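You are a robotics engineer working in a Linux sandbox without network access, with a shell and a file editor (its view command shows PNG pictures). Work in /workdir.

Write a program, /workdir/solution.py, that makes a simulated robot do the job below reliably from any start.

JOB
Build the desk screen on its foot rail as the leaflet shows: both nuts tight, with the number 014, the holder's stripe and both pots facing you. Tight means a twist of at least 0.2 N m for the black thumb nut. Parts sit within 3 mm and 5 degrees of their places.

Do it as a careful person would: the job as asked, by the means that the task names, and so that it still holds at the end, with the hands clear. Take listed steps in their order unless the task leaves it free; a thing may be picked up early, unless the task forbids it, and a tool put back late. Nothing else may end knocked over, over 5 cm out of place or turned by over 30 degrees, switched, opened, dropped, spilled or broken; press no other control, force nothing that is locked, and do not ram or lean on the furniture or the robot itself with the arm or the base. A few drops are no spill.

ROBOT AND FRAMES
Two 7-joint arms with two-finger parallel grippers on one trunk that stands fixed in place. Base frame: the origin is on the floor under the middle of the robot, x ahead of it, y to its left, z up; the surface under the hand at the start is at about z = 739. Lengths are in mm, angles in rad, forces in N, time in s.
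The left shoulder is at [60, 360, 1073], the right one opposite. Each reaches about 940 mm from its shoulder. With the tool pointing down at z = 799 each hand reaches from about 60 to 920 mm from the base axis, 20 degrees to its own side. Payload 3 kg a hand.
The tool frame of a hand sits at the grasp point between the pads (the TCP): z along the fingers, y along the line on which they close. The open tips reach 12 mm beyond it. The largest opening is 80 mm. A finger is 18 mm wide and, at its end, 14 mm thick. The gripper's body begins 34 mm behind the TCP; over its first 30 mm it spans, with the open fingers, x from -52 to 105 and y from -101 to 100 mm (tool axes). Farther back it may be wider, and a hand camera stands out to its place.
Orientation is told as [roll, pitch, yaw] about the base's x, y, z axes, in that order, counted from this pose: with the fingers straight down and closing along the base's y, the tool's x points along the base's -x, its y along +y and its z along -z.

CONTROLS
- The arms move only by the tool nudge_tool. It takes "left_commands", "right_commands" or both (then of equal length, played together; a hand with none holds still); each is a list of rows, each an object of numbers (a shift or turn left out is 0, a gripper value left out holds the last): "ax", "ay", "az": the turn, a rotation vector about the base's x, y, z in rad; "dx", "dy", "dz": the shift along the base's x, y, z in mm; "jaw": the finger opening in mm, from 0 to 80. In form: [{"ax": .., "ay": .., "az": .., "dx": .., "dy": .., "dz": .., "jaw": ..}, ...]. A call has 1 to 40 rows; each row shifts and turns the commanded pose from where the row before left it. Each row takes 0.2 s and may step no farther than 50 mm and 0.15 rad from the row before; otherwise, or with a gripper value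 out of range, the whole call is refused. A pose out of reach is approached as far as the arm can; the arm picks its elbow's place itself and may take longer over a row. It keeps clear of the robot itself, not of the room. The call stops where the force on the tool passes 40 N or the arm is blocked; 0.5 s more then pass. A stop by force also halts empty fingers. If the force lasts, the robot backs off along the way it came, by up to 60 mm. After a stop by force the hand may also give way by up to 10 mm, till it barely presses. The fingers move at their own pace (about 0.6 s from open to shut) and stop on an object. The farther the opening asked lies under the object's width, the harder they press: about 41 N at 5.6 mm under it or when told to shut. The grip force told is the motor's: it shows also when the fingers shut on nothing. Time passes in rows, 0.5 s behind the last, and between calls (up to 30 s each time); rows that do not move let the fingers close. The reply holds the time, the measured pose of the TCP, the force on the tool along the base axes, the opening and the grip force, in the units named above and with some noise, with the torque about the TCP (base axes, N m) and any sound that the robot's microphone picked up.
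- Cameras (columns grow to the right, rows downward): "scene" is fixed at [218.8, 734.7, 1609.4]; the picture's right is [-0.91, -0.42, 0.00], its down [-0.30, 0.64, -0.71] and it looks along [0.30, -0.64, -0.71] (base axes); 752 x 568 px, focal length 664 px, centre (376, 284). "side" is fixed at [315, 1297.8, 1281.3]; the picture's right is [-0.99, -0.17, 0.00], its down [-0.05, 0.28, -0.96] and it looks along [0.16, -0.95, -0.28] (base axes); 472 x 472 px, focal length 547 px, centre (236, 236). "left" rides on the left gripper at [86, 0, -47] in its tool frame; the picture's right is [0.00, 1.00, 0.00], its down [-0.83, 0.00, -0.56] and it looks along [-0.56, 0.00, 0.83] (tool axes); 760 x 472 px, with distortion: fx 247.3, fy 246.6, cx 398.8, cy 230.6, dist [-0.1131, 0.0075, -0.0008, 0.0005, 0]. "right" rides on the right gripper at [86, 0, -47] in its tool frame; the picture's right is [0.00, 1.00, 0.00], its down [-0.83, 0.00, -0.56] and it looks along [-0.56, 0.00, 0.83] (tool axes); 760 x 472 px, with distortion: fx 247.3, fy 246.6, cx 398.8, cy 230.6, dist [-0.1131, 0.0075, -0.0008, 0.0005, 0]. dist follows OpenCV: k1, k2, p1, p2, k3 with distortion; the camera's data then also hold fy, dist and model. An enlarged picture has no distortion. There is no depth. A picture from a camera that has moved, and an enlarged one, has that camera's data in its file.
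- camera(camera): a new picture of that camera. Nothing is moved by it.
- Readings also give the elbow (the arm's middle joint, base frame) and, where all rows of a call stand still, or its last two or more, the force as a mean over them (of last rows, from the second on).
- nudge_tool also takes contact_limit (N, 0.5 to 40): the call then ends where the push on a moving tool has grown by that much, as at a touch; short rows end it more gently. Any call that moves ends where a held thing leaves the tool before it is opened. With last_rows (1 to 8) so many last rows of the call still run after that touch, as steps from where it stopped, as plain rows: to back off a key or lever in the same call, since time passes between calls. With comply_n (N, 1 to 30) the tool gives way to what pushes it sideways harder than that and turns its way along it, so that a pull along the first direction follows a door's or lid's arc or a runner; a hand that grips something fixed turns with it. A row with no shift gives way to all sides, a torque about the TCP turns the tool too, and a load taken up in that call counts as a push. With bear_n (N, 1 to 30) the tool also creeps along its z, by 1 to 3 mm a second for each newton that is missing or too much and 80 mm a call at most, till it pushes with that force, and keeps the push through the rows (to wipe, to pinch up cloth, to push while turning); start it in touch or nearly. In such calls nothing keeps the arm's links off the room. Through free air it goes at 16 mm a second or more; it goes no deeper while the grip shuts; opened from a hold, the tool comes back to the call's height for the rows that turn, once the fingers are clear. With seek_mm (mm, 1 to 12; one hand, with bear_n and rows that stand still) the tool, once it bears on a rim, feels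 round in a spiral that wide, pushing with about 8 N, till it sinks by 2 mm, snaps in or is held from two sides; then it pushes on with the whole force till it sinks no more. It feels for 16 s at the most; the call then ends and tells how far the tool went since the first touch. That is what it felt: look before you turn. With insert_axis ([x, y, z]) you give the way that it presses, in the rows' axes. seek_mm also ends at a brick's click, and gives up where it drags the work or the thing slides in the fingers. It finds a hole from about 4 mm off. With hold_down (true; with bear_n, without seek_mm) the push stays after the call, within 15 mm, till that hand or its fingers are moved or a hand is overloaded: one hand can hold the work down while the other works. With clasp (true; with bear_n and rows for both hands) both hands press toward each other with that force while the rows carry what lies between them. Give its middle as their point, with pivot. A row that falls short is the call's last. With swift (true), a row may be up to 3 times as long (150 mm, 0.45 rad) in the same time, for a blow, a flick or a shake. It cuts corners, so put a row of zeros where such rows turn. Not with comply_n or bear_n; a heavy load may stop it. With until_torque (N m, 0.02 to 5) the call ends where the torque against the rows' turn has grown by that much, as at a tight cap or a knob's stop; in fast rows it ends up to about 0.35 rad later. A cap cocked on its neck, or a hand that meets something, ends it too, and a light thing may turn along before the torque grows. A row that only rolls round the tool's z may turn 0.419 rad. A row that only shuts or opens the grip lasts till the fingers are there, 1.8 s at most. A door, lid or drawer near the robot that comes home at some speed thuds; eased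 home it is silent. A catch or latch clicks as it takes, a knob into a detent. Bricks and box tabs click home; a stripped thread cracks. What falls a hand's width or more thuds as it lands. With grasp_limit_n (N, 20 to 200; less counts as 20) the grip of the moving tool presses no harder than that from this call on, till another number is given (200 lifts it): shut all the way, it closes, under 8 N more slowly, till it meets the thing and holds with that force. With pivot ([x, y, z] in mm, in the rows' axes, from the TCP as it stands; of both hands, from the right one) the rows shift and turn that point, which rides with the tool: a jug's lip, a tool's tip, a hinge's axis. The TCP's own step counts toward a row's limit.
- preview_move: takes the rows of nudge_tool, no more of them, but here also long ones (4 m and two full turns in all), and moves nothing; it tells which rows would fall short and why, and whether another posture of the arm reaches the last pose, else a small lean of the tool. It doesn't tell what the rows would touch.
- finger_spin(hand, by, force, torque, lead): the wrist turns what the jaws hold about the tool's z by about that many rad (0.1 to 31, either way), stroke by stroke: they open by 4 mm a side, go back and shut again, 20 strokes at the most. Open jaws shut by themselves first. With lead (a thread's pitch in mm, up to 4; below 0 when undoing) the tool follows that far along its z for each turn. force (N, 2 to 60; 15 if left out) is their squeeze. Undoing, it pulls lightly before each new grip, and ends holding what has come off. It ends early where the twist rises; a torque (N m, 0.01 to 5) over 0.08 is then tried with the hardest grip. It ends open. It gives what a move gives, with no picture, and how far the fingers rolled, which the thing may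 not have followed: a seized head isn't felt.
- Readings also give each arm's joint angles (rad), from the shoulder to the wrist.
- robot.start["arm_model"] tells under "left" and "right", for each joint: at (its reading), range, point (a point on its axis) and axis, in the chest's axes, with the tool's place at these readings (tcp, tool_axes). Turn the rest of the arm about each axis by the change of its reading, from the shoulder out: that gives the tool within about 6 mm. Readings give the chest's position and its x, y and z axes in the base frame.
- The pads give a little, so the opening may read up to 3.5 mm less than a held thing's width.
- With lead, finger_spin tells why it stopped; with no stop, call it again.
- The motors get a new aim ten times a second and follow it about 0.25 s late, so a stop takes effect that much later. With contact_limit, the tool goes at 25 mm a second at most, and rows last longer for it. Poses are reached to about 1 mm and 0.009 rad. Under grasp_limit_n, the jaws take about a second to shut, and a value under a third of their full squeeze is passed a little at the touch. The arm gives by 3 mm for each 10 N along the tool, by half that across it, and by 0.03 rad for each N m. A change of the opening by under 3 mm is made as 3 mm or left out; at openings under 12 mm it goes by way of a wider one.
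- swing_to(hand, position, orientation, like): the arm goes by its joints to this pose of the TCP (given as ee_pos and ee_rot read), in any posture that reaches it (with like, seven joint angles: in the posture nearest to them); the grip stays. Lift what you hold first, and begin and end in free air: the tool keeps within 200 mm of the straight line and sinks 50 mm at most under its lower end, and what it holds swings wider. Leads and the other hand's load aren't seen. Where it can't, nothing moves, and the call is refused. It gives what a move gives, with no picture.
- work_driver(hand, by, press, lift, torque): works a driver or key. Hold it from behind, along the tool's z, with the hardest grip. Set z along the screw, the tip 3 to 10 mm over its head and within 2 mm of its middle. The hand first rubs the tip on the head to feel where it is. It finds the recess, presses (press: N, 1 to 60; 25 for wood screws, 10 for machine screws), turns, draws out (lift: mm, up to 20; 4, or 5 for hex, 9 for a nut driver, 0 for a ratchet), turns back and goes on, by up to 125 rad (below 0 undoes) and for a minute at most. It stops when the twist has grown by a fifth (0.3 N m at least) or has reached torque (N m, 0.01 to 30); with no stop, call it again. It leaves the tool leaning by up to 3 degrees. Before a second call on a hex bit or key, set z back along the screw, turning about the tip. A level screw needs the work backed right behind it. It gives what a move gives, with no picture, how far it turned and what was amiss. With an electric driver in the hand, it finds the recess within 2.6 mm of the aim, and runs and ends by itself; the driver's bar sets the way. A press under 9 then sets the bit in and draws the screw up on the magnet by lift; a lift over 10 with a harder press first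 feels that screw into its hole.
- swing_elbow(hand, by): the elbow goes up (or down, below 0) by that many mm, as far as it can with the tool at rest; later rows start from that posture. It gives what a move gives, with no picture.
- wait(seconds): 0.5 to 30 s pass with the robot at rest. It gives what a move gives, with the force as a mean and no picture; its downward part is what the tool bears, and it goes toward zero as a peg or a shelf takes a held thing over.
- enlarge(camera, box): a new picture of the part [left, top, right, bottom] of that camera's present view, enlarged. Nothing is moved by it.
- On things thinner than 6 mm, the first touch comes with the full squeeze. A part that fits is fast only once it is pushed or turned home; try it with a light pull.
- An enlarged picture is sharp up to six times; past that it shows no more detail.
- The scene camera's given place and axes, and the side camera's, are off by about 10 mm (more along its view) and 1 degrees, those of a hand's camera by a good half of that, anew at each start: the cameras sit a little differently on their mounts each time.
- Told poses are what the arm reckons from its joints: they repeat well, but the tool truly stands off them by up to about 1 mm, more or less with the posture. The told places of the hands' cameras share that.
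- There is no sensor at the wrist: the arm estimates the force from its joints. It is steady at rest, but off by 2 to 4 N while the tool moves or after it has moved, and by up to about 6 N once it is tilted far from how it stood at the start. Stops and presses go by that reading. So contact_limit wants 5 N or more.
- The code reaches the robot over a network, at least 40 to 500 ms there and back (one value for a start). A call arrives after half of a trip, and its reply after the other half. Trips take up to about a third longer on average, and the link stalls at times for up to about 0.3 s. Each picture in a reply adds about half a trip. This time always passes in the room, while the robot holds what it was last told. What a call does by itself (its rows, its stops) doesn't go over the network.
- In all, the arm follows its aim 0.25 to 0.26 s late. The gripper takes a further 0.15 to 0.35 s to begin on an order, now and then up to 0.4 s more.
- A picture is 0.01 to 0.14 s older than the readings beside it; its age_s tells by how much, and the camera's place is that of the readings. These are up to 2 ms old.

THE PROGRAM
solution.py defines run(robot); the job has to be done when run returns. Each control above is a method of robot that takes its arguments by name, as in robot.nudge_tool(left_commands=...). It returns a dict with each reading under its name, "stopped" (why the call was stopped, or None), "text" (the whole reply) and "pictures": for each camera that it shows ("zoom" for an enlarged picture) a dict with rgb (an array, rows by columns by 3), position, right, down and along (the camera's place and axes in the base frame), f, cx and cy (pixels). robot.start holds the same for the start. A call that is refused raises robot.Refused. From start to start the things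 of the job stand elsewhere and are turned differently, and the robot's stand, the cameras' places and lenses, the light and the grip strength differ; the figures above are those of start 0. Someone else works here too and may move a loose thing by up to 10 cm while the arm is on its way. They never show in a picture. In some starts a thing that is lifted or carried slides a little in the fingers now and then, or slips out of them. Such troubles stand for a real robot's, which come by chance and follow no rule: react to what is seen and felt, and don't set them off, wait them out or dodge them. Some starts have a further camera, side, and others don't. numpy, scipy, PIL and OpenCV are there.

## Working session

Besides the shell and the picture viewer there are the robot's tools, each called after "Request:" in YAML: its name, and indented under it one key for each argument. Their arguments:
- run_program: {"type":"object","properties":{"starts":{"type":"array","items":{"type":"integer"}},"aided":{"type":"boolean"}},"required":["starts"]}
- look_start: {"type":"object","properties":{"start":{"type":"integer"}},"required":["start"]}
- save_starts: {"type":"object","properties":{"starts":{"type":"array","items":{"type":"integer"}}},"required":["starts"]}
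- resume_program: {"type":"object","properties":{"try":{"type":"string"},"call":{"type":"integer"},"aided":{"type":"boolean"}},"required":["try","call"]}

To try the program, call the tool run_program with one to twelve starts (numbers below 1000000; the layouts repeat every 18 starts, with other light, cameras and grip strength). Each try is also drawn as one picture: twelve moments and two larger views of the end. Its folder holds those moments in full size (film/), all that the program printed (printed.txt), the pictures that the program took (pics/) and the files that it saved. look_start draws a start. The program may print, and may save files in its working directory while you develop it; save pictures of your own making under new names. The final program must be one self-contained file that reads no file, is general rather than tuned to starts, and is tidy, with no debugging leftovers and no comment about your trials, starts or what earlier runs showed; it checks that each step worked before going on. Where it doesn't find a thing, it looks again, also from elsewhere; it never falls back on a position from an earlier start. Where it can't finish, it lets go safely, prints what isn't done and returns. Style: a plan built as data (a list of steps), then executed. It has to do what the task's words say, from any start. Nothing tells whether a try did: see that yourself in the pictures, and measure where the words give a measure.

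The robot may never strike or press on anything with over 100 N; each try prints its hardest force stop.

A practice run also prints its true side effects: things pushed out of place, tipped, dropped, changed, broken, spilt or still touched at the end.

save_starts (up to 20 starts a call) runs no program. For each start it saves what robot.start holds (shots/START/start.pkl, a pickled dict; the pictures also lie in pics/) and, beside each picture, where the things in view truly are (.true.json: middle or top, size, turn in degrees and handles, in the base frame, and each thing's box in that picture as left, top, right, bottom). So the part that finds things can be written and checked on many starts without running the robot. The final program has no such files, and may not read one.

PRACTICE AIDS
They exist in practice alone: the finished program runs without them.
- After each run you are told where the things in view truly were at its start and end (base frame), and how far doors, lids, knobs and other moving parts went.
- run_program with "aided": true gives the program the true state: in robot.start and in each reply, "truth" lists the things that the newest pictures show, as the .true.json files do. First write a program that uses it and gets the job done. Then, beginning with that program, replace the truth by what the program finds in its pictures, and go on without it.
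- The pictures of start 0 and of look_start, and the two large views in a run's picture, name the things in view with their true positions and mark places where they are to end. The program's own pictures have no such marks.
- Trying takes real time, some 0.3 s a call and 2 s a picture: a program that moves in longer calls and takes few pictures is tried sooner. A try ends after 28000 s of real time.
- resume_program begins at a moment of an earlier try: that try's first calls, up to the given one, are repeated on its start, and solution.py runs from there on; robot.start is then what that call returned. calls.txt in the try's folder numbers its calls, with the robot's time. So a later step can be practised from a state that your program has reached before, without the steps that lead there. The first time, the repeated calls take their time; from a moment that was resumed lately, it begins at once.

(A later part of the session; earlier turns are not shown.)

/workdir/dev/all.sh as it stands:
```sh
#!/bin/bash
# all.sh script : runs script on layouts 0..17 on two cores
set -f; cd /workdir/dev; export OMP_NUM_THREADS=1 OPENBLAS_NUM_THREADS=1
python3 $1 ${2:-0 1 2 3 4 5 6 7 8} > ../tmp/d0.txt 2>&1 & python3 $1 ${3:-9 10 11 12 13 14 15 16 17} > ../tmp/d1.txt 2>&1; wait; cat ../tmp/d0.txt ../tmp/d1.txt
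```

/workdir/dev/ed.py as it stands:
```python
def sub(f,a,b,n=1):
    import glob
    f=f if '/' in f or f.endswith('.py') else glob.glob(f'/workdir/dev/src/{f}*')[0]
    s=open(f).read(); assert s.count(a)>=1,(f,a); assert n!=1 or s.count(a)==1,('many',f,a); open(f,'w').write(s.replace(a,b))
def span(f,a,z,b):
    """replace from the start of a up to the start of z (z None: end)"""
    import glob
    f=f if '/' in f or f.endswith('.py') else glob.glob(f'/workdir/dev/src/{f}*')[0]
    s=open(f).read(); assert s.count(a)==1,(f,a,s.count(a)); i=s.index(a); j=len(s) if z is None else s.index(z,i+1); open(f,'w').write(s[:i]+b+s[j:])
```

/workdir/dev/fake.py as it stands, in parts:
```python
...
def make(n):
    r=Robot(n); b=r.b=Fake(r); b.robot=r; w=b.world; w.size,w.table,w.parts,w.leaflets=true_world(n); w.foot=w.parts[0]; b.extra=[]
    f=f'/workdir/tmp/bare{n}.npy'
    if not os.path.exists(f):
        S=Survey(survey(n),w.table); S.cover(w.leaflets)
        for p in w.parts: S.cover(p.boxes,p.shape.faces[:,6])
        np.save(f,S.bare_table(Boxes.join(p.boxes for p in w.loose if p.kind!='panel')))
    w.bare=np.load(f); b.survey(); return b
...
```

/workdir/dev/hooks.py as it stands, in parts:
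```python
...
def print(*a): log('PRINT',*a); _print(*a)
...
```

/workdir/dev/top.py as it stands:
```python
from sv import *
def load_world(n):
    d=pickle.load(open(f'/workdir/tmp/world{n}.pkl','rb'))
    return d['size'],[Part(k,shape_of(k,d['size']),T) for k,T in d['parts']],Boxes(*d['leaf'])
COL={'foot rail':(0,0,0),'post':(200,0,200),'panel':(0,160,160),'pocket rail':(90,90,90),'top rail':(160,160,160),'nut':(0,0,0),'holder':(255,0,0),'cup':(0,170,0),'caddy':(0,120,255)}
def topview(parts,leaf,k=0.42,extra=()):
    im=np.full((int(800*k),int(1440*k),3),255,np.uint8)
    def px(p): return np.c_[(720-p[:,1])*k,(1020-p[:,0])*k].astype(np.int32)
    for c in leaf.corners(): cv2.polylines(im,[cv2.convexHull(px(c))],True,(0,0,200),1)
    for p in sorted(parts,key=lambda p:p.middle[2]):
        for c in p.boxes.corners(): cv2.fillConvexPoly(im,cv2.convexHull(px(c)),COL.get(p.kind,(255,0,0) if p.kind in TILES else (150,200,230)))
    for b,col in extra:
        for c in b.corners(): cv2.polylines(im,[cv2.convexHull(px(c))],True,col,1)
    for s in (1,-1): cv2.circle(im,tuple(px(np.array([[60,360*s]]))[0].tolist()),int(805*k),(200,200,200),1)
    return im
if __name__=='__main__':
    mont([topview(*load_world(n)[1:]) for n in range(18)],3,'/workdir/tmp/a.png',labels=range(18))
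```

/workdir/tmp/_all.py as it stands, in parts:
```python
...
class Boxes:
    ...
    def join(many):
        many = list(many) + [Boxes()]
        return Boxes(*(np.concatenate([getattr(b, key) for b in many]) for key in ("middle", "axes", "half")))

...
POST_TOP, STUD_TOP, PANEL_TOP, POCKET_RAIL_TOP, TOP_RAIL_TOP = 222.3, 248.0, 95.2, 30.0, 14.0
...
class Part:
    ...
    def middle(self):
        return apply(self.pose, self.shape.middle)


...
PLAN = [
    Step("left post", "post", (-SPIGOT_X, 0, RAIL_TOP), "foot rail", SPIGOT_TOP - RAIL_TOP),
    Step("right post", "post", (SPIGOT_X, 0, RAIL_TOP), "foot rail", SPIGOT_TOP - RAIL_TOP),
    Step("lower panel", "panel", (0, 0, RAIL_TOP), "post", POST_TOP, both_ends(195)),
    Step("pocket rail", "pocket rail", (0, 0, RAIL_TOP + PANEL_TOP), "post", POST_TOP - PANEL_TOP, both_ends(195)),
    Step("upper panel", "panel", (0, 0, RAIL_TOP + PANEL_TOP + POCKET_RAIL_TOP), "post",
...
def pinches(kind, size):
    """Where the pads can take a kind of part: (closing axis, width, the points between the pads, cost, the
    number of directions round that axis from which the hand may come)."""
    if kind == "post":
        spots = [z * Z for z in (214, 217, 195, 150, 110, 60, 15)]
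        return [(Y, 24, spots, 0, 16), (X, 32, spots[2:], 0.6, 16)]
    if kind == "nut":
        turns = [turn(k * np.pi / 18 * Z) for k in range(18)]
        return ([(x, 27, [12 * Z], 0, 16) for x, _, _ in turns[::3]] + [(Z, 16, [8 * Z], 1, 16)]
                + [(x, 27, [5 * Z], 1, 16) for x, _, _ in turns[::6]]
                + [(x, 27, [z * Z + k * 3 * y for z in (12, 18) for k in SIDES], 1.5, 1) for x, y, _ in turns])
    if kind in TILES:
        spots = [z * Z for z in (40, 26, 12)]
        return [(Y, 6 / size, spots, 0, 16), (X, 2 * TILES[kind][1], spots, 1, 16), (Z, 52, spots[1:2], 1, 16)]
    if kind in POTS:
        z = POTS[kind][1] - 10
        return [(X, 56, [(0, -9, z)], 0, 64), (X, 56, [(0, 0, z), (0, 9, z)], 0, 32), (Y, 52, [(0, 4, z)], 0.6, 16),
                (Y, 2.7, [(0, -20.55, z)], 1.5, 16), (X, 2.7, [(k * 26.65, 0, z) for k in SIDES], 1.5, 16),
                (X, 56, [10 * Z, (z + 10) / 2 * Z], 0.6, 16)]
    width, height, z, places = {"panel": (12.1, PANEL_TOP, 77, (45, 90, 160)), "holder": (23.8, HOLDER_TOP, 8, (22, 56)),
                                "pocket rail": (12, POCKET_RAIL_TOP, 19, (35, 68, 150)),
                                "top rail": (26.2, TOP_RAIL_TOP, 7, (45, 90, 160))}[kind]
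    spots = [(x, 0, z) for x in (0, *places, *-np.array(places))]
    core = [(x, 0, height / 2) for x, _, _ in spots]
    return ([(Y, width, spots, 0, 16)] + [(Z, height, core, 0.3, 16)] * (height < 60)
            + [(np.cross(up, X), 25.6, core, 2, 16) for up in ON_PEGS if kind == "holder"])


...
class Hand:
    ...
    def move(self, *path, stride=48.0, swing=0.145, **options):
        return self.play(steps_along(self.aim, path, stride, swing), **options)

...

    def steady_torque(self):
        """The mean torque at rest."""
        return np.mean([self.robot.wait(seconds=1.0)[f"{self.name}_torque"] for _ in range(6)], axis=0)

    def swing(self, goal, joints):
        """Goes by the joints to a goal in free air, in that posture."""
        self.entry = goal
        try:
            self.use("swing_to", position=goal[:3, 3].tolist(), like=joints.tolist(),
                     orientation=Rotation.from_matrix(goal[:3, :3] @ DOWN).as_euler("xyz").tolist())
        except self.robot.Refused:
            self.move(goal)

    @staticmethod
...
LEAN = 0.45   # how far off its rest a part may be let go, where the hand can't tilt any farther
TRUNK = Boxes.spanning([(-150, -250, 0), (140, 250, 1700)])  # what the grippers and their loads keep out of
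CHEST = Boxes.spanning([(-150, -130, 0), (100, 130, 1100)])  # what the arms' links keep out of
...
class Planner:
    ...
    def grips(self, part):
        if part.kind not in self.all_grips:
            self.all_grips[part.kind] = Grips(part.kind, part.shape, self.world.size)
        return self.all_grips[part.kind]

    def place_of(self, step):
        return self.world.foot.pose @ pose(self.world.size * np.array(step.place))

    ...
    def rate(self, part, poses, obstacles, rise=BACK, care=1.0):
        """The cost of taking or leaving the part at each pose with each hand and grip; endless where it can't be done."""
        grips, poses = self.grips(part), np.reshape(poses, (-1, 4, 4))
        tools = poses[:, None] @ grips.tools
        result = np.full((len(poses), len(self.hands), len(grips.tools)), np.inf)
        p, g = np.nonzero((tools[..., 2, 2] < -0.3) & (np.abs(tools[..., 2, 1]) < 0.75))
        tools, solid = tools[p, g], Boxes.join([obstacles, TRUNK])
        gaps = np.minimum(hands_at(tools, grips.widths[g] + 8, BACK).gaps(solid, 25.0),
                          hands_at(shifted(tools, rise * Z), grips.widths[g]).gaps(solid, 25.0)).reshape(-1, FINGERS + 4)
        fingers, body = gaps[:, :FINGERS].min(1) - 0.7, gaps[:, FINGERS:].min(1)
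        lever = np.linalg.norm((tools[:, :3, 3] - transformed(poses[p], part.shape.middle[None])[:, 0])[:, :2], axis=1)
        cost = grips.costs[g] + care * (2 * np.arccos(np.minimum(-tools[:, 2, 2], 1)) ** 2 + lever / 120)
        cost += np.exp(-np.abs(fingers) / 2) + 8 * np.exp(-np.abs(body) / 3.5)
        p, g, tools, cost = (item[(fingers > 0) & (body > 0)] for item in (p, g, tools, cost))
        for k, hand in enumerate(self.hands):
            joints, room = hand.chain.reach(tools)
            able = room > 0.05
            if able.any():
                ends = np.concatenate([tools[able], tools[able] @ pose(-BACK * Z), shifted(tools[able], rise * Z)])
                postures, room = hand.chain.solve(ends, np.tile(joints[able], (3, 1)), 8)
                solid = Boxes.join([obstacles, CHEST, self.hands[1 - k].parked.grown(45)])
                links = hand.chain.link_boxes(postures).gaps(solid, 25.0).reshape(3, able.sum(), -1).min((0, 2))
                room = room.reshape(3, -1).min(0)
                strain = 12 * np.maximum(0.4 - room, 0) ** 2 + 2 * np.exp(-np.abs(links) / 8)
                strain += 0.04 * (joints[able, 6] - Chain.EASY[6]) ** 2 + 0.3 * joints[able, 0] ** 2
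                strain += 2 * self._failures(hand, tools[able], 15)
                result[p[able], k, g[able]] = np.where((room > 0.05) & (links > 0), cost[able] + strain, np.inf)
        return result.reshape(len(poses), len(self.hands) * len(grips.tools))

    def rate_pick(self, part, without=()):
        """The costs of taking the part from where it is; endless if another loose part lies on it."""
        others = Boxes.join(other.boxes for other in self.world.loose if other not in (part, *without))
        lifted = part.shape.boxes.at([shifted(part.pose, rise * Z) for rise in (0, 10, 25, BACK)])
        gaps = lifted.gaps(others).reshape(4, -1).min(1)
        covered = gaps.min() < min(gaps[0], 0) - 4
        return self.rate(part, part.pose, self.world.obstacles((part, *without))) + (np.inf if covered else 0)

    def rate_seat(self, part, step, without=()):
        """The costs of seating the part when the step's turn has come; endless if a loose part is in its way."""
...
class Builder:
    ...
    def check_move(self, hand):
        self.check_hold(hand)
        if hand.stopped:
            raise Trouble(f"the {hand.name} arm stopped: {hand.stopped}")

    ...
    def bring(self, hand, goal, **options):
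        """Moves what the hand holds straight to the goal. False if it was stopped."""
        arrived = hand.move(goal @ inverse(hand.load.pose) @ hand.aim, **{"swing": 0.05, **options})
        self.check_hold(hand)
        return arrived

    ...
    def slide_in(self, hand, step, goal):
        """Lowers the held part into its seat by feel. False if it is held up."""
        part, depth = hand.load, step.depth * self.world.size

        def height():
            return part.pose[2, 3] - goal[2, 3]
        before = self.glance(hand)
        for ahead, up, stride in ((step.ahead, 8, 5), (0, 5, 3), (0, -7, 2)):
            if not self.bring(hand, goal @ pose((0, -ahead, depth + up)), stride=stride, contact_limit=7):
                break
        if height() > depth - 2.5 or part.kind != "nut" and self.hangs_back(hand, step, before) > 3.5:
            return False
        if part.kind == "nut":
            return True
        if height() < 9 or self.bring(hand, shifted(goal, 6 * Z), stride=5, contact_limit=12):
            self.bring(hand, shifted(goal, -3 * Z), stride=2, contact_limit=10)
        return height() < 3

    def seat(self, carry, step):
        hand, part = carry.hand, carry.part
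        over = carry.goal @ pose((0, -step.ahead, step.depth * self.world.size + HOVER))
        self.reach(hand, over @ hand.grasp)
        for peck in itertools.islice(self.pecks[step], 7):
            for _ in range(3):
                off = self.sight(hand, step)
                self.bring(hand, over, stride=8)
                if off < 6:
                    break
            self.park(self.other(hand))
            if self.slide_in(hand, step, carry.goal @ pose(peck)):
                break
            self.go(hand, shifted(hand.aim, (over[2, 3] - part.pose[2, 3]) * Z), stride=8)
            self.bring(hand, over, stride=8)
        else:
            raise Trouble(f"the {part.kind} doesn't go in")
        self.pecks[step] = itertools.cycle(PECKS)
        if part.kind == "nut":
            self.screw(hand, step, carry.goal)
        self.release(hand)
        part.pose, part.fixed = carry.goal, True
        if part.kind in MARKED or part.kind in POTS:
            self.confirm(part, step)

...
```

View /workdir/runs/032_start52/film.png

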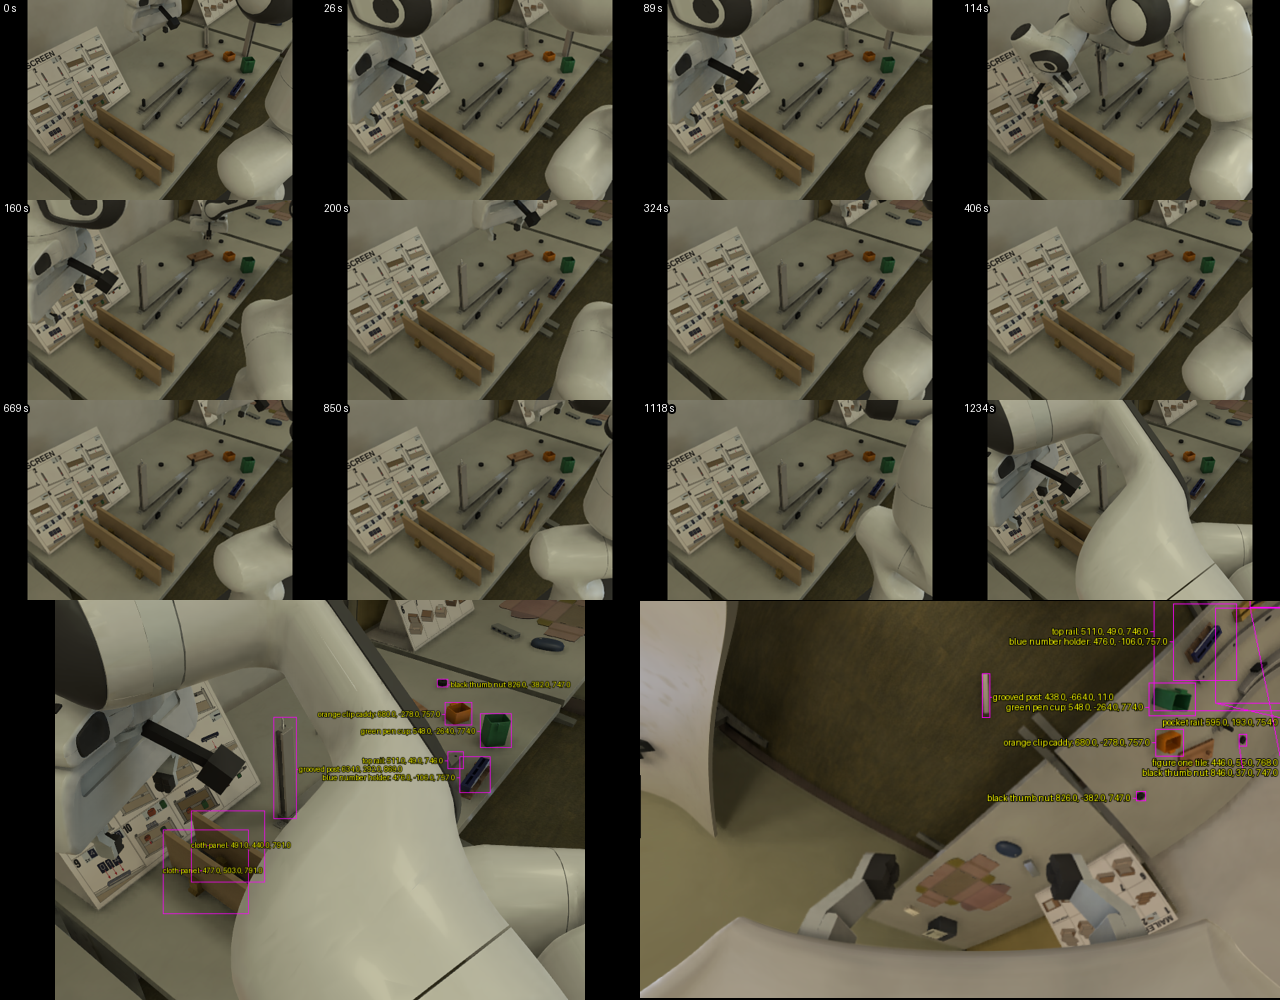

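View /workdir/runs/032_start52/o007_studypost.jpg

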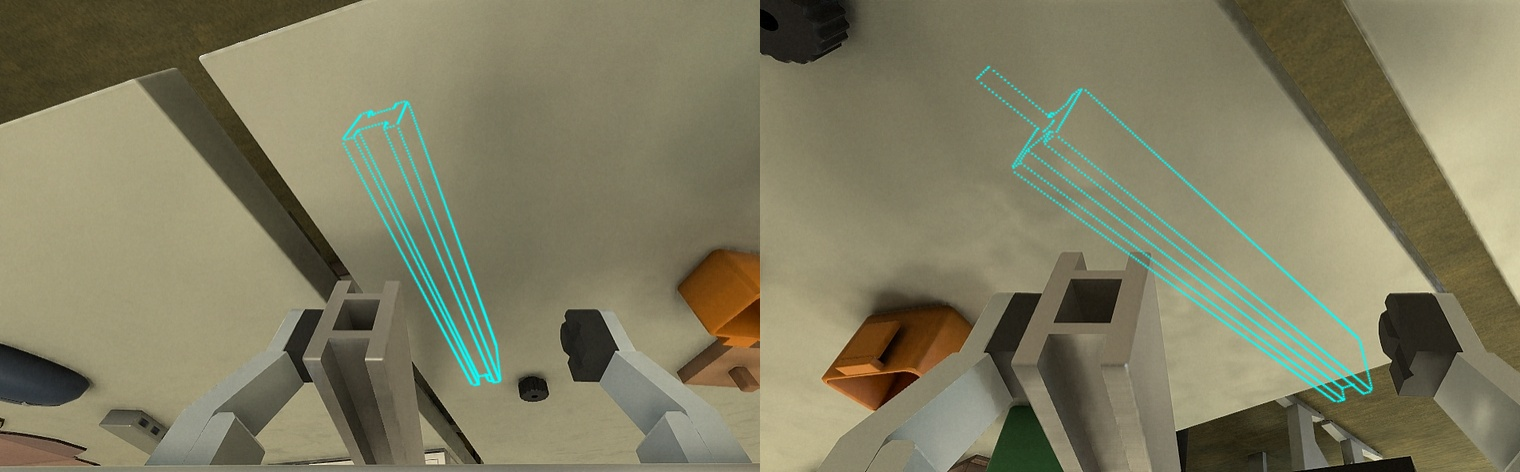

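```bash
cd /workdir; sed -n 90,120p runs/032_start52/calls.txt | cut -c1-200; cat dev/hooks.py | head -70
```

```text
90 152.4 s nudge_tool
91 154.4 s nudge_tool
92 155.8 s nudge_tool
93 157.5 s nudge_tool
94 159.6 s nudge_tool
95 160.6 s nudge_tool
96 162.4 s swing_to
97 165.0 s swing_to
98 166.0 s nudge_tool
99 168.2 s nudge_tool
100 170.8 s nudge_tool
101 172.6 s nudge_tool
102 174.0 s nudge_tool
103 175.7 s nudge_tool
104 177.0 s nudge_tool
105 178.2 s swing_to
106 179.2 s nudge_tool
107 179.3 s enlarge
108 182.2 s swing_to
109 184.9 s swing_to
110 185.9 s nudge_tool
111 186.0 s enlarge
112 189.6 s swing_to
113 191.7 s swing_to
114 193.7 s swing_to
115 194.7 s nudge_tool
116 198.1 s nudge_tool
117 198.2 s enlarge
118 198.4 s enlarge
119 200.5 s nudge_tool
120 200.6 s enlarge
# dev hooks: logging and overlays
import time, pickle, os, traceback
np.set_printoptions(precision=1,suppress=True,linewidth=220)
_log=open('log.txt','w'); _state=dict(n=0,t=0.0,calls=0,t0=time.time(),views=[],b=None)
_print=print
def log(*a): _print('[%4.0f c%d]'%(_state['t'],_state['calls']),*a,file=_log,flush=True)
def print(*a): log('PRINT',*a); _print(*a)
def _delta(A,B):
    D=inverse(A)@B; return np.r_[D[:3,3],rotvec(D[:3,:3])*1000]
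_NAMES={'post':'grooved post','panel':'cloth panel','nut':'black thumb nut','holder':'blue number holder','tile 0':'figure zero tile','tile 1':'figure one tile','tile 4':'figure four tile','cup':'green pen cup','caddy':'orange clip caddy'}
def _err(p,T=None):
    T=p.pose if T is None else T; tr=[t for v in _state['views'][-3:] for t in getattr(v,'truth',None) or [] if t['name']==_NAMES.get(p.kind,p.kind) and 'centre' in t]
    if T is None or not tr: return ''
    c=apply(T,p.shape.hull.middle[0]); t=min(tr[::-1],key=lambda t:np.linalg.norm(c-t['centre'])//60)
    tilt=np.degrees(np.arccos(np.clip(T[2,2],-1,1))); yaw=np.degrees(np.arctan2(T[1,0],T[0,0])); per=180 if p.kind in ('post','panel','top rail') else 360
    dy=0 if p.kind=='nut' or abs(T[2,0])>.9 else (yaw-t['yaw']+per/2)%per-per/2; e=np.r_[c-t['centre'],dy,tilt-t['tilt']]
    return ('err' if np.abs(e).max()<2.6 else 'ERR')+'(%.1f %.1f %.1f|%.0f %.0f)'%tuple(e)
def _overlay(views,items,tag):
    ims=[]
    for v in views:
        im=np.clip(v.rgb[...,::-1]*1.4,0,255).astype(np.uint8).copy()
        for k,(shape,T) in enumerate(items):
            if T is None: continue
            q,_,seen=shape.outline(apply(inverse(T),v.eye),shape.edges); Q=apply(T,q[seen]); Q=Q[~v.screens.hide(v.eye,Q)]
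            px,d=v.project(Q)
            for u,w in px[v.shows(px,d)]: cv2.circle(im,(int(u*16),int(w*16)),8,[(255,255,0),(255,0,255),(0,0,255)][k%3],-1,cv2.LINE_AA,4)
        ims.append(cv2.resize(im,(760,472)))
    if not ims: return ''
    ims+=[0*ims[0]]*(-len(ims)%min(3,len(ims)))
    name='o%03d_%s.jpg'%(_state['n'],tag.replace(' ','')); _state['n']+=1
    cv2.imwrite(name,np.vstack([np.hstack(ims[i:i+3]) for i in range(0,len(ims),3)])); 
    b=_state['b']
    pickle.dump(dict(views=[dict(rgb=cv2.imencode('.jpg',v.rgb,[1,95,cv2.IMWRITE_JPEG_SAMPLING_FACTOR,cv2.IMWRITE_JPEG_SAMPLING_FACTOR_444])[1],f=v.f,centre=v.centre,camera=getattr(v,'camera0',v.camera),tool=v.tool,hand=v.hand,truth=getattr(v,'truth',None),screens=(v.screens.middle,v.screens.axes,v.screens.half)) for v in views],world=_state.get('before'),after=_world(b)),open(name[:-4]+'.pkl','wb'))
    return name[:4]
def _world(b):
    w=b.world
    return dict(size=w.size,table=w.table,greys=w.greys,leaf=(w.leaflets.middle,w.leaflets.axes,w.leaflets.half),parts=[(p.kind,p.pose,p.merit,p.fixed) for p in w.parts],
      hands=[(h.mount,h.pose,w.parts.index(h.load) if h.load else None,h.grip,h.grasp,h.jaw,h.joints,h.width) for h in b.hands])
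def _wrap(cls,name):
    def deco(f):
        old=getattr(cls,name); setattr(cls,name,lambda *a,**k:f(old,*a,**k))
    return deco
class _Robot:
    def __init__(s,r): s.r=r; s.start=r.start; s.Refused=r.Refused
    def __getattr__(s,k):
        def call(**a):
            _state['calls']+=1
            try: out=getattr(s.r,k)(**a)
            except s.Refused as e: log('REFUSED',k,str(e)[:200]); raise
            if out.get('truth'): _state['truth']=out['truth']
            t=_state['t']; _state['t']=out.get('t',t)
            if k=='swing_to':
                e=np.abs(np.array(out[a['hand']+'_joint angles'])-a['like']).max()
                if e>0.12 or VERB: log('   swing',a['hand'],'dt %.1f err %.2f'%(_state['t']-t,e))
            extra=[l for l in out['text'].split('\n') if l and not l.startswith(('left_','right_','chest','t:','stopped','hardest','stops so','left joints','right joints','truth'))] if k not in('enlarge','camera','wait') else []
            if out.get('stopped') or extra:
                h='left' if 'left_commands' in a or a.get('hand')=='left' else 'right'
                log('   stop',k,h,str(out.get('stopped'))[:90],'F',np.array(out[h+'_ft_force']),'M',np.array(out[h+'_torque'])*1000,'w',out[h+'_gripper_width'],' '.join(extra)[:200])
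            return out
        return call
VERB=False
_search_pose=search_pose
def search_pose(shape,T,views,*a,**k):
    f=_search_pose(shape,T,views,*a,**k); _state['fit']=f; _state['fitviews']=views
    log('   search merit %.2f n %d'%(f.merit,f.samples),_delta(T@pose(shape.middle),f.pose@pose(shape.middle)),*[_err(p,f.pose) for p in _state['b'].world.parts if p.shape is shape][:1]); return f
@_wrap(Hand,'snap')
def _(old,s,box):
    v=old(s,box); v.camera0=v.camera; v.truth=_state.pop('truth',None); _state['views'].append(v); return v
@_wrap(Builder,'survey')
def _(old,s):
```

```bash
cd /workdir/dev; cat > lev.py <<'E'
from fake import *
for n in map(int,sys.argv[1:]):
    b=make(n); P=b.planner; w=b.world
    for step in PLAN[:6]:
        part=[p for p in w.loose if p.kind==step.kind][0]
        if step.kind in('top rail',):
            g=P.grips(part); x=np.tile(np.round(np.abs(g.tools[:,0,3])/w.size/22.5)*22.5,2)
            a,e=P.rate_pick(part)[0],P.rate_seat(part,step).min(0)
            a2=P.rate_pick(part,w.loose)[0]
            print(n,step.kind,part.middle.round(),' | '.join('%d: %.1f(%.1f)+%.1f=%.1f'%(v,a[x==v].min(),a2[x==v].min(),e[x==v].min(),(a+e)[x==v].min()) for v in np.unique(x)),flush=True)
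        part.pose,part.fixed=P.place_of(step),True
E
./all.sh lev.py
```

```text
0 top rail [394. -66. 746.] 0: 0.9(0.9)+0.3=1.2 | 45: 2.1(1.2)+1.1=3.6 | 90: 3.1(1.6)+1.9=5.0 | 157: 4.4(2.1)+3.1=7.6
1 top rail [491.  59. 750.] 0: 0.7(0.7)+0.4=1.1 | 45: 1.1(1.1)+1.1=2.2 | 90: 1.5(1.4)+1.8=3.3 | 157: 2.0(2.0)+3.0=5.1
2 top rail [442.  24. 746.] 0: 0.9(0.9)+0.5=1.4 | 45: 1.3(1.3)+1.2=2.5 | 90: 1.6(1.6)+1.8=3.5 | 157: 2.1(2.1)+2.9=5.0
3 top rail [493. 147. 743.] 0: 2.9(0.6)+0.3=4.1 | 45: 1.1(1.0)+1.1=2.2 | 90: 1.5(1.4)+1.9=3.4 | 157: 2.2(2.1)+3.2=5.4
4 top rail [397. -99. 753.] 0: 0.8(0.7)+0.3=1.1 | 45: 1.2(1.1)+1.1=2.3 | 90: 1.8(1.5)+1.8=3.6 | 157: 2.9(2.1)+3.0=5.9
5 top rail [407. 161. 749.] 0: 1.5(0.7)+0.3=2.7 | 45: 1.1(1.1)+1.1=2.2 | 90: 1.5(1.5)+1.9=3.5 | 157: 9.5(2.2)+3.1=13.4
6 top rail [383. -21. 752.] 0: 1.5(1.0)+0.5=2.9 | 45: 1.3(1.3)+1.2=2.5 | 90: 1.6(1.6)+1.9=3.5 | 157: 2.4(2.2)+3.0=5.4
7 top rail [395. -14. 741.] 0: 1.0(0.8)+0.4=1.4 | 45: 1.2(1.1)+1.1=2.4 | 90: inf(1.5)+1.9=inf | 157: 2.2(2.1)+3.1=5.4
8 top rail [513.  81. 755.] 0: 0.7(0.7)+0.3=1.1 | 45: 1.4(1.1)+1.1=2.5 | 90: 1.8(1.5)+1.8=3.6 | 157: 2.3(2.0)+2.9=5.3
9 top rail [483. 166. 753.] 0: 0.7(0.7)+0.3=1.0 | 45: 1.1(1.0)+1.0=2.2 | 90: 1.5(1.4)+1.8=3.3 | 157: 2.1(2.0)+2.9=5.1
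10 top rail [551.  75. 751.] 0: inf(3.7)+0.5=inf | 45: 4.7(1.9)+1.2=6.8 | 90: 1.9(1.9)+1.9=3.8 | 157: 2.2(2.2)+3.0=5.3
11 top rail [517. -51. 748.] 0: 1.4(0.7)+0.3=2.7 | 45: 1.1(1.1)+1.1=2.1 | 90: 1.4(1.4)+1.8=3.2 | 157: 2.0(2.0)+3.0=5.0
12 top rail [486.   8. 754.] 0: 2.2(0.9)+0.5=2.7 | 45: 2.5(1.2)+1.2=3.7 | 90: 2.5(1.6)+1.8=4.3 | 157: 2.2(2.1)+2.9=5.1
13 top rail [679. 142. 749.] 0: inf(inf)+0.3=inf | 45: inf(inf)+1.1=inf | 90: inf(inf)+1.8=inf | 157: inf(inf)+3.0=inf
14 top rail [454.  -1. 741.] 0: 0.9(0.8)+0.3=1.2 | 45: 1.2(1.1)+1.1=2.4 | 90: 1.6(1.5)+1.8=3.5 | 157: 2.3(2.0)+3.0=5.3
15 top rail [434.  37. 746.] 0: 0.7(0.7)+0.3=1.1 | 45: 1.1(1.1)+1.1=2.3 | 90: 1.7(1.5)+1.9=3.6 | 157: 5.3(2.1)+3.1=8.4
16 top rail [511.  49. 746.] 0: 3.3(0.9)+0.4=4.6 | 45: 1.3(1.2)+1.1=2.4 | 90: 1.6(1.5)+1.8=3.5 | 157: 2.1(2.1)+2.9=5.1
17 top rail [471.   9. 748.] 0: 1.0(0.9)+0.5=1.4 | 45: 1.3(1.3)+1.2=2.5 | 90: 1.6(1.6)+1.9=3.5 | 157: 2.1(2.1)+2.9=5.1
```

```bash
cd /workdir; grep -c "REFUSED" runs/02[89]*/log.txt runs/03*/log.txt | grep -v ":0"; grep -h "PRINT" runs/030*/log.txt runs/032*/log.txt | sed 's/.*PRINT//' | sort | uniq -c | sort -nr | head -50; dev/lg 032_start59 "MOVE left nut" 60 "search\|swing\|bring True" 150
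```

```text
runs/028_start33/log.txt:1
runs/028_start34/log.txt:2
runs/030_start52/log.txt:2
runs/032_start52/log.txt:2
     19  The desk screen is built.
      9  cup: the cup isn't where it was
      8  tile 4: there is no way to move the tile 4
      8  right post: there is no way to move the post
      8  right post: no post is in sight
      4  caddy: the caddy has slipped out of the fingers
      2  top rail: the top rail has slipped out of the fingers
      2  tile 4: the tile 4 has slipped out of the fingers
      2  tile 0: the tile 0 has slipped out of the fingers
      2  right post: the post isn't where it was
      2  pocket rail: the pocket rail has slipped out of the fingers
      2  Not done: right post, lower panel, pocket rail, upper panel, top rail, left nut, right nut, holder, tile 0, tile 1, tile 4, caddy, cup
      1  upper panel: the top rail has slipped out of the fingers
      1  top rail: the right arm stopped: fell short
      1  tile 4: the left arm stopped: stopped (left hand): the held thing left the tool; the commanded pose is now the measured one
      1  tile 1: the tile 1 has slipped out of the fingers
      1  right post: the caddy isn't under the hand
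      1  pocket rail: the pocket rail isn't where it was
      1  lower panel: the holder has slipped out of the fingers
      1  lower panel: the fingers have missed the tile 1
      1  lower panel: the cup isn't where it was
      1  lower panel: the cup isn't under the hand
      1  left nut: the nut isn't under the hand
      1  left nut: the nut doesn't go in
      1  holder: the right arm stopped: fell short
      1  holder: the holder has slipped out of the fingers
      1  cup: the right arm stopped: stopped (right hand): the held thing left the tool; the commanded pose is now the measured one
      1  cup: the cup has slipped out of the fingers
      1  caddy: the right arm stopped: stopped in row 7 (right hand): the held thing left the tool; the commanded pose is now the measured one
      1  caddy: the right arm stopped: stopped (right hand): the held thing left the tool; the commanded pose is now the measured one
      1  caddy: the left arm stopped: stopped in row 7 (left hand): the held thing left the tool; the commanded pose is now the measured one
      1  caddy: the left arm stopped: stopped in row 7 (left hand): the force on the tool changed by as much as was asked; the commanded pose now lies on the row's line, as far along as the tool got
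      1  Not done: tile 4, caddy, cup
      1  Not done: pocket rail, upper panel, top rail, left nut, right nut, holder, tile 0, tile 1, tile 4, caddy, cup
      1  Not done: cup
[782 c447] MOVE left nut real 872 cpu 91
[804 c459] study nut merit 0.68 [0.1 -0.1 0. -0. 0. 26.8] low 0.0 err(0.3 0.3 0.6|0 0) o032
[804 c459] CARRY left nut: nut from [377. -301. 752.] left w28.6 tilt 0>0 at [-0. -0. 16.] cost 7.0 SEAT
[833 c474] took w 29.1 F [0.2 -0.9 1.1] o033
[858 c490] sight off 3.1 ERR(-1.4 -3.1 -0.3|0 1) shifts [-0.5 1.6 -0.9] [-0.6 -1.4 0.4] [-1.9 -1.5 0.1] [0.2 0.4 0.1] [0. -0.1 -0. ] [0.3 -0.1 0. ] o0
[875 c499] left  5 touch c F [1. 0. 0.1] M [10. 260. 40.] w 28.6 
[875 c499] bring False [-0.3 -0. 7.7 -2. 0.8 -0.7] F [1. 0. 0.1] M [10. 260. 40.]
[875 c499] slide_in False [-0.3 -0. 13.1 -2. 0.8 -0.7]
[889 c511] sight off 1.1 err(-1.1 -2.4 -0.3|0 -0) shifts [-0.7 0.5 -0.7] [-0.6 -1.5 0.7] [-1.9 -1.3 0.3] [0.3 0.4 0.1] [-0.2 -0.2 -0. ] [0.2 -0.3 0. ]
[903 c520] left  6 touch c F [-0.3 0.5 -0.2] M [40. 0. -40.] w 28.4 
[903 c520] bring False [0.2 0. 7.8 4.3 0.4 -0.1] F [-0.3 0.5 -0.2] M [40. 0. -40.]
[903 c520] slide_in False [0.2 0. 13.2 4.3 0.4 -0.1]
[919 c532] sight off 1.0 ERR(-1.6 -3.5 0.2|0 -0) shifts [-0.7 0. -0.8] [-0.3 -1.7 0.5] [-1.9 -1.7 0.5] [0.3 0. 0. ] [-0.2 -0.1 -0. ] [0.2 -0.1 0. ] o0
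[934 c541] left  5 touch c F [1.6 0.9 0.7] M [-70. 160. 20.] w 28.4 
[934 c541] bring False [-0.4 0.4 7.9 -3.2 -1.2 -0.4] F [1.6 0.9 0.7] M [-70. 160. 20.]
[934 c541] slide_in False [-0.4 0.4 13.3 -3.2 -1.2 -0.4]
[950 c553] sight off 1.3 ERR(-1.7 -2.8 -0.3|0 -1) shifts [-0.6 -0. -0.4] [-0.3 -1.7 0.5] [-1.9 -1.6 0.4] [0.3 -0.1 -0. ] [-0. 0.2 0. ] [0.2 -0. 0. ] o
[965 c562] left  6 touch c F [2.3 -0.4 -1.1] M [250. 160. -40.] w 28.4 
[965 c562] bring False [-0.7 0.6 8.3 2.5 -5.7 8. ] F [2.3 -0.4 -1.1] M [250. 160. -40.]
[965 c562] slide_in False [-0.7 0.6 13.7 2.5 -5.7 8. ]
[979 c574] sight off 0.4 err(-1.0 -2.2 -0.3|0 -1) shifts [-0.5 0.8 -0.7] [-0.5 -1.5 0.5] [-1.8 -1.7 0.3] [0.3 0.4 0.1] [-0.1 0.1 0. ] [0.2 -0.1 0. ] o
[993 c583] left  6 touch c F [2.3 0. -0.1] M [-40. 420. 60.] w 28.4 
[993 c583] bring False [0. 0.5 8.1 3.1 -6.3 -1.5] F [2.3 0. -0.1] M [-40. 420. 60.]
[993 c583] slide_in False [0. 0.5 13.5 3.1 -6.3 -1.5]
[1009 c595] sight off 0.6 ERR(-1.2 -2.9 0.2|0 -1) shifts [-0.7 0.2 -0.7] [-0.4 -1.6 0.4] [-1.9 -1.7 0.3] [0.2 -0.1 -0. ] [-0.4 -0.1 -0. ] [0.2 -0.1 0.
[1022 c604] left  6 touch c F [0.7 -0.3 0.1] M [70. 180. -100.] w 28.4 
[1022 c604] bring False [-0.2 0.2 7.8 0.1 0. -2.5] F [0.7 -0.3 0.1] M [70. 180. -100.]
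[1022 c604] slide_in False [-0.2 0.2 13.2 0.1 0. -2.5]
[1040 c616] sight off 0.8 ERR(-1.6 -2.8 0.0|0 -2) shifts [-0.8 -1. -0.3] [-0.5 -1.7 0.3] [-1.8 -1.4 0.3] [0.4 0.1 -0. ] [-0.1 0.1 0. ] [0.3 -0.3 0. ] 
[1055 c625] left  6 touch c F [-0.3 -1.1 2. ] M [50. 120. -20.] w 28.4 
[1055 c625] bring False [0.3 0.7 8.3 2.7 -2.8 7.2] F [-0.3 -1.1 2. ] M [50. 120. -20.]
[1055 c625] slide_in False [0.3 0.7 13.7 2.7 -2.8 7.2]
[1057 c627] PRINT left nut: the nut doesn't go in
[1057 c627] MOVE left nut real 1143 cpu 102
[1057 c627] CARRY left nut: nut from [574. 363. 1057.] left w28.6 tilt 0>0 at [-0. -0. 16.] cost 3.8 SEAT
[1074 c640] sight off 1.1 err(-0.3 -1.6 -0.0|0 -1) shifts [-0.7 -0.3 -0.7] [-0.4 -1.8 0.3] [-2. -1.9 -0. ] [0.3 0. -0. ] [-0.4 -0.1 -0.1] [1. 0.2 0. ]
[1088 c649] left  6 touch c F [1.3 0.4 0.1] M [0. 140. -30.] w 28.4 
[1088 c649] bring False [0.1 0.7 7.9 3.2 -5. 2.4] F [1.3 0.4 0.1] M [0. 140. -30.]
[1088 c649] slide_in False [0.1 0.7 13.3 3.2 -5. 2.4]
[1104 c661] sight off 1.1 err(-0.5 -1.6 0.1|0 -0) shifts [-0.5 -0.7 -0.3] [-0.4 -1.8 0.4] [-1.7 -2.1 -0.2] [0.3 -0. 0. ] [-0.4 -0.2 -0.1] [1. 0.3 -0. 
[1119 c670] slide_in True [-0.7 -0. 6.3 -5.3 1.6 1.1]
[1135 c671] stop finger_spin left None F [1.3 -0.4 0.9] M [120. 230. 100.] w 44.4 fingers rolled: 2.496 strokes: 3
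[1135 c672] nut height 6.8 o043
[1200 c674] stop finger_spin left None F [0.2 -0.2 0.4] M [190. 80. 50.] w 44.2 fingers rolled: 17.628 strokes: 7
[1200 c675] nut height 3.1 o044
[1263 c677] stop finger_spin left None F [1.2 -0.8 -0.6] M [190. 200. 100.] w 44.2 fingers rolled: 15.708 strokes: 6
[1263 c678] nut height 0.6 o045
[1298 c680] stop finger_spin left the twist at the wrist rose to the torque asked for F [-0.1 0.7 0.6] M [-30. 0. -50.] w 44.2 fingers rolled: 3.648 s
[1298 c681] nut height -1.4 o046
[1307 c685] twist [70. 10. 190.]
[1319 c686] stop finger_spin left the twist at the wrist rose to the torque asked for F [2.4 0.7 2.1] M [0. 220. 20.] w 44.4 fingers rolled: 0.192 str
[1319 c686] screwed: tcp over goal 17.0 M [0. 220. 20.]
[1322 c688] MOVE right nut real 1422 cpu 104
[1342 c701] study nut merit 0.64 [0.2 -0.1 -0. -0. 0. -113.2] low -0.0 err(-0.3 0.6 0.6|0 0) o047
[1342 c701] CARRY right nut: nut from [502. -165. 752.] right w28.6 tilt 0>0 at [-0. -0. 16.] cost 4.7 SEAT
[1356 c710] took w 28.7 F [1.6 -0.8 0.1] o048
[1380 c725] sight off 1.6 err(0.1 -0.8 1.2|0 0) shifts [0.5 1. 0.2] [0.1 -0.7 1. ] [0.8 -1.9 0.2] [-1.1 -0.4 0.1] [0.1 -0.1 0. ] [-1.4 1. 0. ] o049
[1394 c735] slide_in True [0. -0. 7.2 1.2 -0.7 6.4]
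[1402 c736] stop finger_spin right None F [2.2 0.3 -1. ] M [-70. 150. 200.] w 44.7 fingers rolled: 2.496 strokes: 2
[1402 c737] nut height 6.4 o050
```

```bash
cd /workdir/dev; cp -r src ../tmp/src_ctx9; grep -n "steady_torque\|\.force\|\.torque\|\.text" src/* hooks.py | cut -c1-160; python3 - <<'E'
from ed import *
sub('27','(214, 217, 195, 150, 110, 60, 15)','(214, 217, 195, 150, 110, 85, 60)')
sub('27','"top rail": (26.2, TOP_RAIL_TOP, 7, (45, 90, 160))','"top rail": (26.2, TOP_RAIL_TOP, 7, (15, 30, 45))')
sub('60','''        cost = grips.costs[g] + care * (2 * np.arccos(np.minimum(-tools[:, 2, 2], 1)) ** 2 + lever / 120)
''','''        sag = lever / 120 + (lever / BALANCE.get(part.kind, np.inf)) ** 2
        cost = grips.costs[g] + care * (2 * np.arccos(np.minimum(-tools[:, 2, 2], 1)) ** 2 + sag)
''')
sub('60','''TRUNK = Boxes''','''BALANCE = {"top rail": 35, "pocket rail": 60, "post": 70, "panel": 90}  # gripped this far off its middle, it may turn in the pads
TRUNK = Boxes''')
sub('70','        return height() < 3\n','        return -5 < height() < 3\n')
sub('70','''                self.bring(hand, over, stride=8)
                if off < 6:''','''                self.bring(hand, over, stride=8)
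                self.check_move(hand)
                if off < 6:''')
sub('40','''            self.move(goal)
''','''            self.move(goal, stride=20, contact_limit=15)
''')
span('40','    def steady_torque','    def swing','')
E
```

```text
src/40_arm.py:127:        self.force, self.torque = reading("ft_force"), reading("torque")
src/40_arm.py:128:        self.stopped, self.text = reply["stopped"], reply["text"]
src/40_arm.py:169:    def steady_torque(self):
hooks.py:103:    old(s,hand); log('  twist',hand.torque*1000)
hooks.py:108:    finally: log('  took w %.1f'%hand.width,'F',hand.force,_overlay(_state['fitviews'],[(part.shape,_state['fit'].pose)],'pre '+part.kind) if _stat
hooks.py:111:    part=hand.load; r=old(s,hand,goal,**k); log('   bring',r,_delta(goal,part.pose),'F',hand.force,'M',(hand.torque*1000).round()); return r
hooks.py:119:    finally: log('  screwed: tcp over goal %.1f'%(hand.pose[2,3]-goal[2,3]),'M',hand.torque*1000)
```

```bash
cd /workdir/dev; sed -n 70,200p hooks.py
```

```text
def _(old,s):
    _state['b']=s; _state['before']=_world(s); old(s); w=s.world
    n=_overlay([v for v in _state['views'] if v.f<460][-14:],[(p.shape,p.pose) for p in w.known],'survey'); _state['views']=[]
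    log('survey',n,'size %.3f table %.1f'%(w.size,w.table),[h.calibrated for h in s.hands],' '.join('%s%s%.0f%s'%(p.kind[:2]+p.kind[-1],'!' if p.pose is None else ':',100*p.merit,'' if p.pose is None else p.middle[:2].round().astype(int)) for p in w.parts if not p.fixed))
@_wrap(Finder,'study')
def _(old,s,part,first,*a):
    f=old(s,part,first,*a); _state['studies'].append((f,part,first,s.survey)); return f
@_wrap(Builder,'inspect')
def _(old,s,*a):
    _state['before']=_world(s); _state['views']=[]; _state['studies']=[]; _state['shifts']=[]
    try: return old(s,*a)
    finally:
        for _,g in itertools.groupby(_state['studies'],key=lambda x:id(x[3])):
            g=list(g); f,part,first,sv=max(g,key=lambda x:x[0].evidence); T=f.pose
            log('  confirm' if len(a)>1 else '  study',part.kind,'merit %.2f'%f.merit,*(['ev',*['%.0f'%x[0].evidence for x in g]] if len(g)>1 else []),_delta(first@pose(part.shape.middle),T@pose(part.shape.middle)),'low %.1f'%(lowest(part.shape,T)-sv.table),_err(part,T),_overlay(sv.views,[(part.shape,T)],'study '+part.kind))
@_wrap(View,'shift')
def _(old,s,step):
    _state['shifts'].append(step); return old(s,step)
@_wrap(Builder,'sight')
def _(old,s,hand,step=None):
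    _state['before']=_world(s); _state['shifts']=[]; part=hand.load; r=-1
    try: r=old(s,hand,step); return r
    finally: log('  sight off %.1f'%r,_err(part),'shifts',*_state['shifts'],_overlay(_state['fitviews'],[(part.shape,_state['fit'].pose)]+[(p.shape,p.pose) for p in s.world.known if step and p.fixed and p.kind==step.seat],'sight '+part.kind))
@_wrap(Builder,'hangs_back')
def _(old,s,hand,step,before):
    _state['before']=_world(s); r=old(s,hand,step,before); log('  hangs_back %.1f'%r,_overlay([before]+_state['fitviews'],[(hand.load.shape,_state['fit'].pose)],'hang '+hand.load.kind)); return r
@_wrap(Builder,'nut_height')
def _(old,s,hand,nut,*a):
    _state['before']=_world(s); r=-99
    try: r=old(s,hand,nut,*a); return r
    finally: log('  nut height %.1f'%r,_overlay(_state['fitviews'],[(nut.shape,_state['fit'].pose)],'height nut'))
@_wrap(Builder,'twist')
def _(old,s,hand):
    old(s,hand); log('  twist',hand.torque*1000)
@_wrap(Builder,'take')
def _(old,s,hand,part,n):
    _state['before']=_world(s); _state['fit']=None
    try: old(s,hand,part,n)
    finally: log('  took w %.1f'%hand.width,'F',hand.force,_overlay(_state['fitviews'],[(part.shape,_state['fit'].pose)],'pre '+part.kind) if _state['fit'] else '')
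@_wrap(Builder,'bring')
def _(old,s,hand,goal,**k):
    part=hand.load; r=old(s,hand,goal,**k); log('   bring',r,_delta(goal,part.pose),'F',hand.force,'M',(hand.torque*1000).round()); return r
@_wrap(Builder,'slide_in')
def _(old,s,hand,step,goal):
    part=hand.load; r=old(s,hand,step,goal); log('  slide_in',r,_delta(goal,part.pose)); return r
@_wrap(Builder,'screw')
def _(old,s,hand,step,goal):
    part=hand.load
    try: return old(s,hand,step,goal)
    finally: log('  screwed: tcp over goal %.1f'%(hand.pose[2,3]-goal[2,3]),'M',hand.torque*1000)
@_wrap(Builder,'carry_out')
def _(old,s,c,step):
    g=s.planner.grips(c.part); a,b=c.part.pose@g.tools[c.grip],c.goal@g.tools[c.grip]
    tilt=lambda T:np.degrees(np.arccos(np.clip(-T[2,2],-1,1)))
    log('CARRY %s: %s from %s %s w%.1f tilt %.0f>%.0f at %s cost %.1f %s'%(step.name,c.part.kind,c.part.middle.round(),c.hand.name,g.widths[c.grip],tilt(a),tilt(b),g.tools[c.grip][:3,3].round(),c.cost,'SEAT' if c.seats else 'HANDOVER at %s to %s'%(apply(c.goal,c.part.shape.middle).round(),g.tools[c.next_grip][:3,3].round()) if c.next_grip is not None else 'to %s up %s'%(c.goal[:2,3].round(),c.goal[2,:3].round())))
    return old(s,c,step)
@_wrap(Builder,'next_move')
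def _(old,s,step,tidy):
    pickle.dump((_world(s),s.world.bare if s.world.bare is None else np.packbits(s.world.bare)),open('state%d.pkl'%_state['calls'],'wb')); log('MOVE',step.name,'real %.0f cpu %.0f'%(time.time()-_state['t0'],time.process_time())); return old(s,step,tidy)
@_wrap(Builder,'drag')
def _(old,s,part):
    a=part.middle; log('DRAG',part.kind,a.round()); old(s,part); log('  dragged by',part.pose is not None and (part.middle-a).round())
@_wrap(Planner,'way')
def _(old,s,hand,goal,*a):
    r=old(s,hand,goal,*a); k=(hand.name,goal.tobytes())
    if r is None: log('  NOWAY',hand.name,hand.aim[:3,3].round(),goal[:3,3].round())
    elif _state.get('way',(0,))[0]==k and _state['calls']-_state['way'][2]<3: log('  REPLAN',hand.name,hand.joints*10,_state['way'][1]*10)
    if r: _state['way']=k,r[0][1],_state['calls']
    return r
@_wrap(Planner,'cornered')
def _(old,s,hand):
    r=old(s,hand)
    if r: log('  CORNERED',hand.name,hand.aim[:3,3].round(),hand.joints*10,hand.entry[:3,3].round())
    return r
DROP={}; _rng=np.random.default_rng()
@_wrap(Builder,'pick')
def _(old,s,c):
    old(s,c); h=c.hand
    if _rng.random()<DROP.pop(c.part.kind,0):
        for _ in range(50):
            T=shifted(twisted(h.aim,h.aim[:3,3],_rng.normal(size=3)*(.15,.15,.4)),np.r_[_rng.normal(size=2)*45,_rng.uniform(20,130)])
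            path=np.array([between(shifted(h.aim,20*Z),T,k) for k in (.3,.6,1)]); q,room=h.chain.solve(path,np.tile(h.joints,(3,1)),10)
            if room.min()>.1 and s.planner._clearance(h,path,q,s.planner._around(h),OPEN).min()>12:
                log('TESTDROP',c.part.kind,T[:3,3].round()); h.move(shifted(h.aim,20*Z),T); h.set_jaw(80); h.set_jaw(0); s.check_hold(h); break
_run=run
STOP_AFTER=None; RESUME=None
def run(robot):
    robot=_Robot(robot)
    if STOP_AFTER: 
        old=Builder.perform; Builder.perform=lambda s,step: PLAN.index(step)<STOP_AFTER and old(s,step)
    if RESUME:
        name,call=RESUME; now=robot.start; robot.start=pickle.load(open(f'/workdir/runs/{name}/first.pkl','rb')); _state['calls']=call
        d,bare=pickle.load(open(f'/workdir/runs/{name}/state{call}.pkl','rb')); survey=Builder.survey
        def restore(s):
            Builder.survey=survey; _state['b']=s; w=s.world; s.surveys=1
            w.size,w.table,w.greys,w.leaflets=d['size'],d['table'],d['greys'],Boxes(*d['leaf']); w.bare=np.unpackbits(bare)[:CELLS.prod()].reshape(CELLS)>0
            w.parts=[Part(k,shape_of(k,w.size),T,m,f) for k,T,m,f in d['parts']]; w.foot=w.parts[0]
            for h,(mount,_,load,grip,grasp,jaw,_,_) in zip(s.hands,d['hands']):
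                h.read(now); h.aim,h.mount,h.calibrated,h.grip,h.grasp,h.jaw=h.pose,mount,True,grip,grasp,jaw; h.load=None if load is None else w.parts[load]
        Builder.survey=restore
    pickle.dump({k:({c:{**p,'rgb':np.zeros(p['rgb'].shape[:2]+(0,),np.uint8)} for c,p in v.items()} if k=='pictures' else v) for k,v in robot.start.items()},open('first.pkl','wb'))
    try: _run(robot)
    except Exception: log(traceback.format_exc()); _print('CRASH',traceback.format_exc()[-400:])
    log('END real %.0f cpu %.0f'%(time.time()-_state['t0'],time.process_time()))
    if _state['b']: pickle.dump(_world(_state['b']),open('final.pkl','wb'))
```

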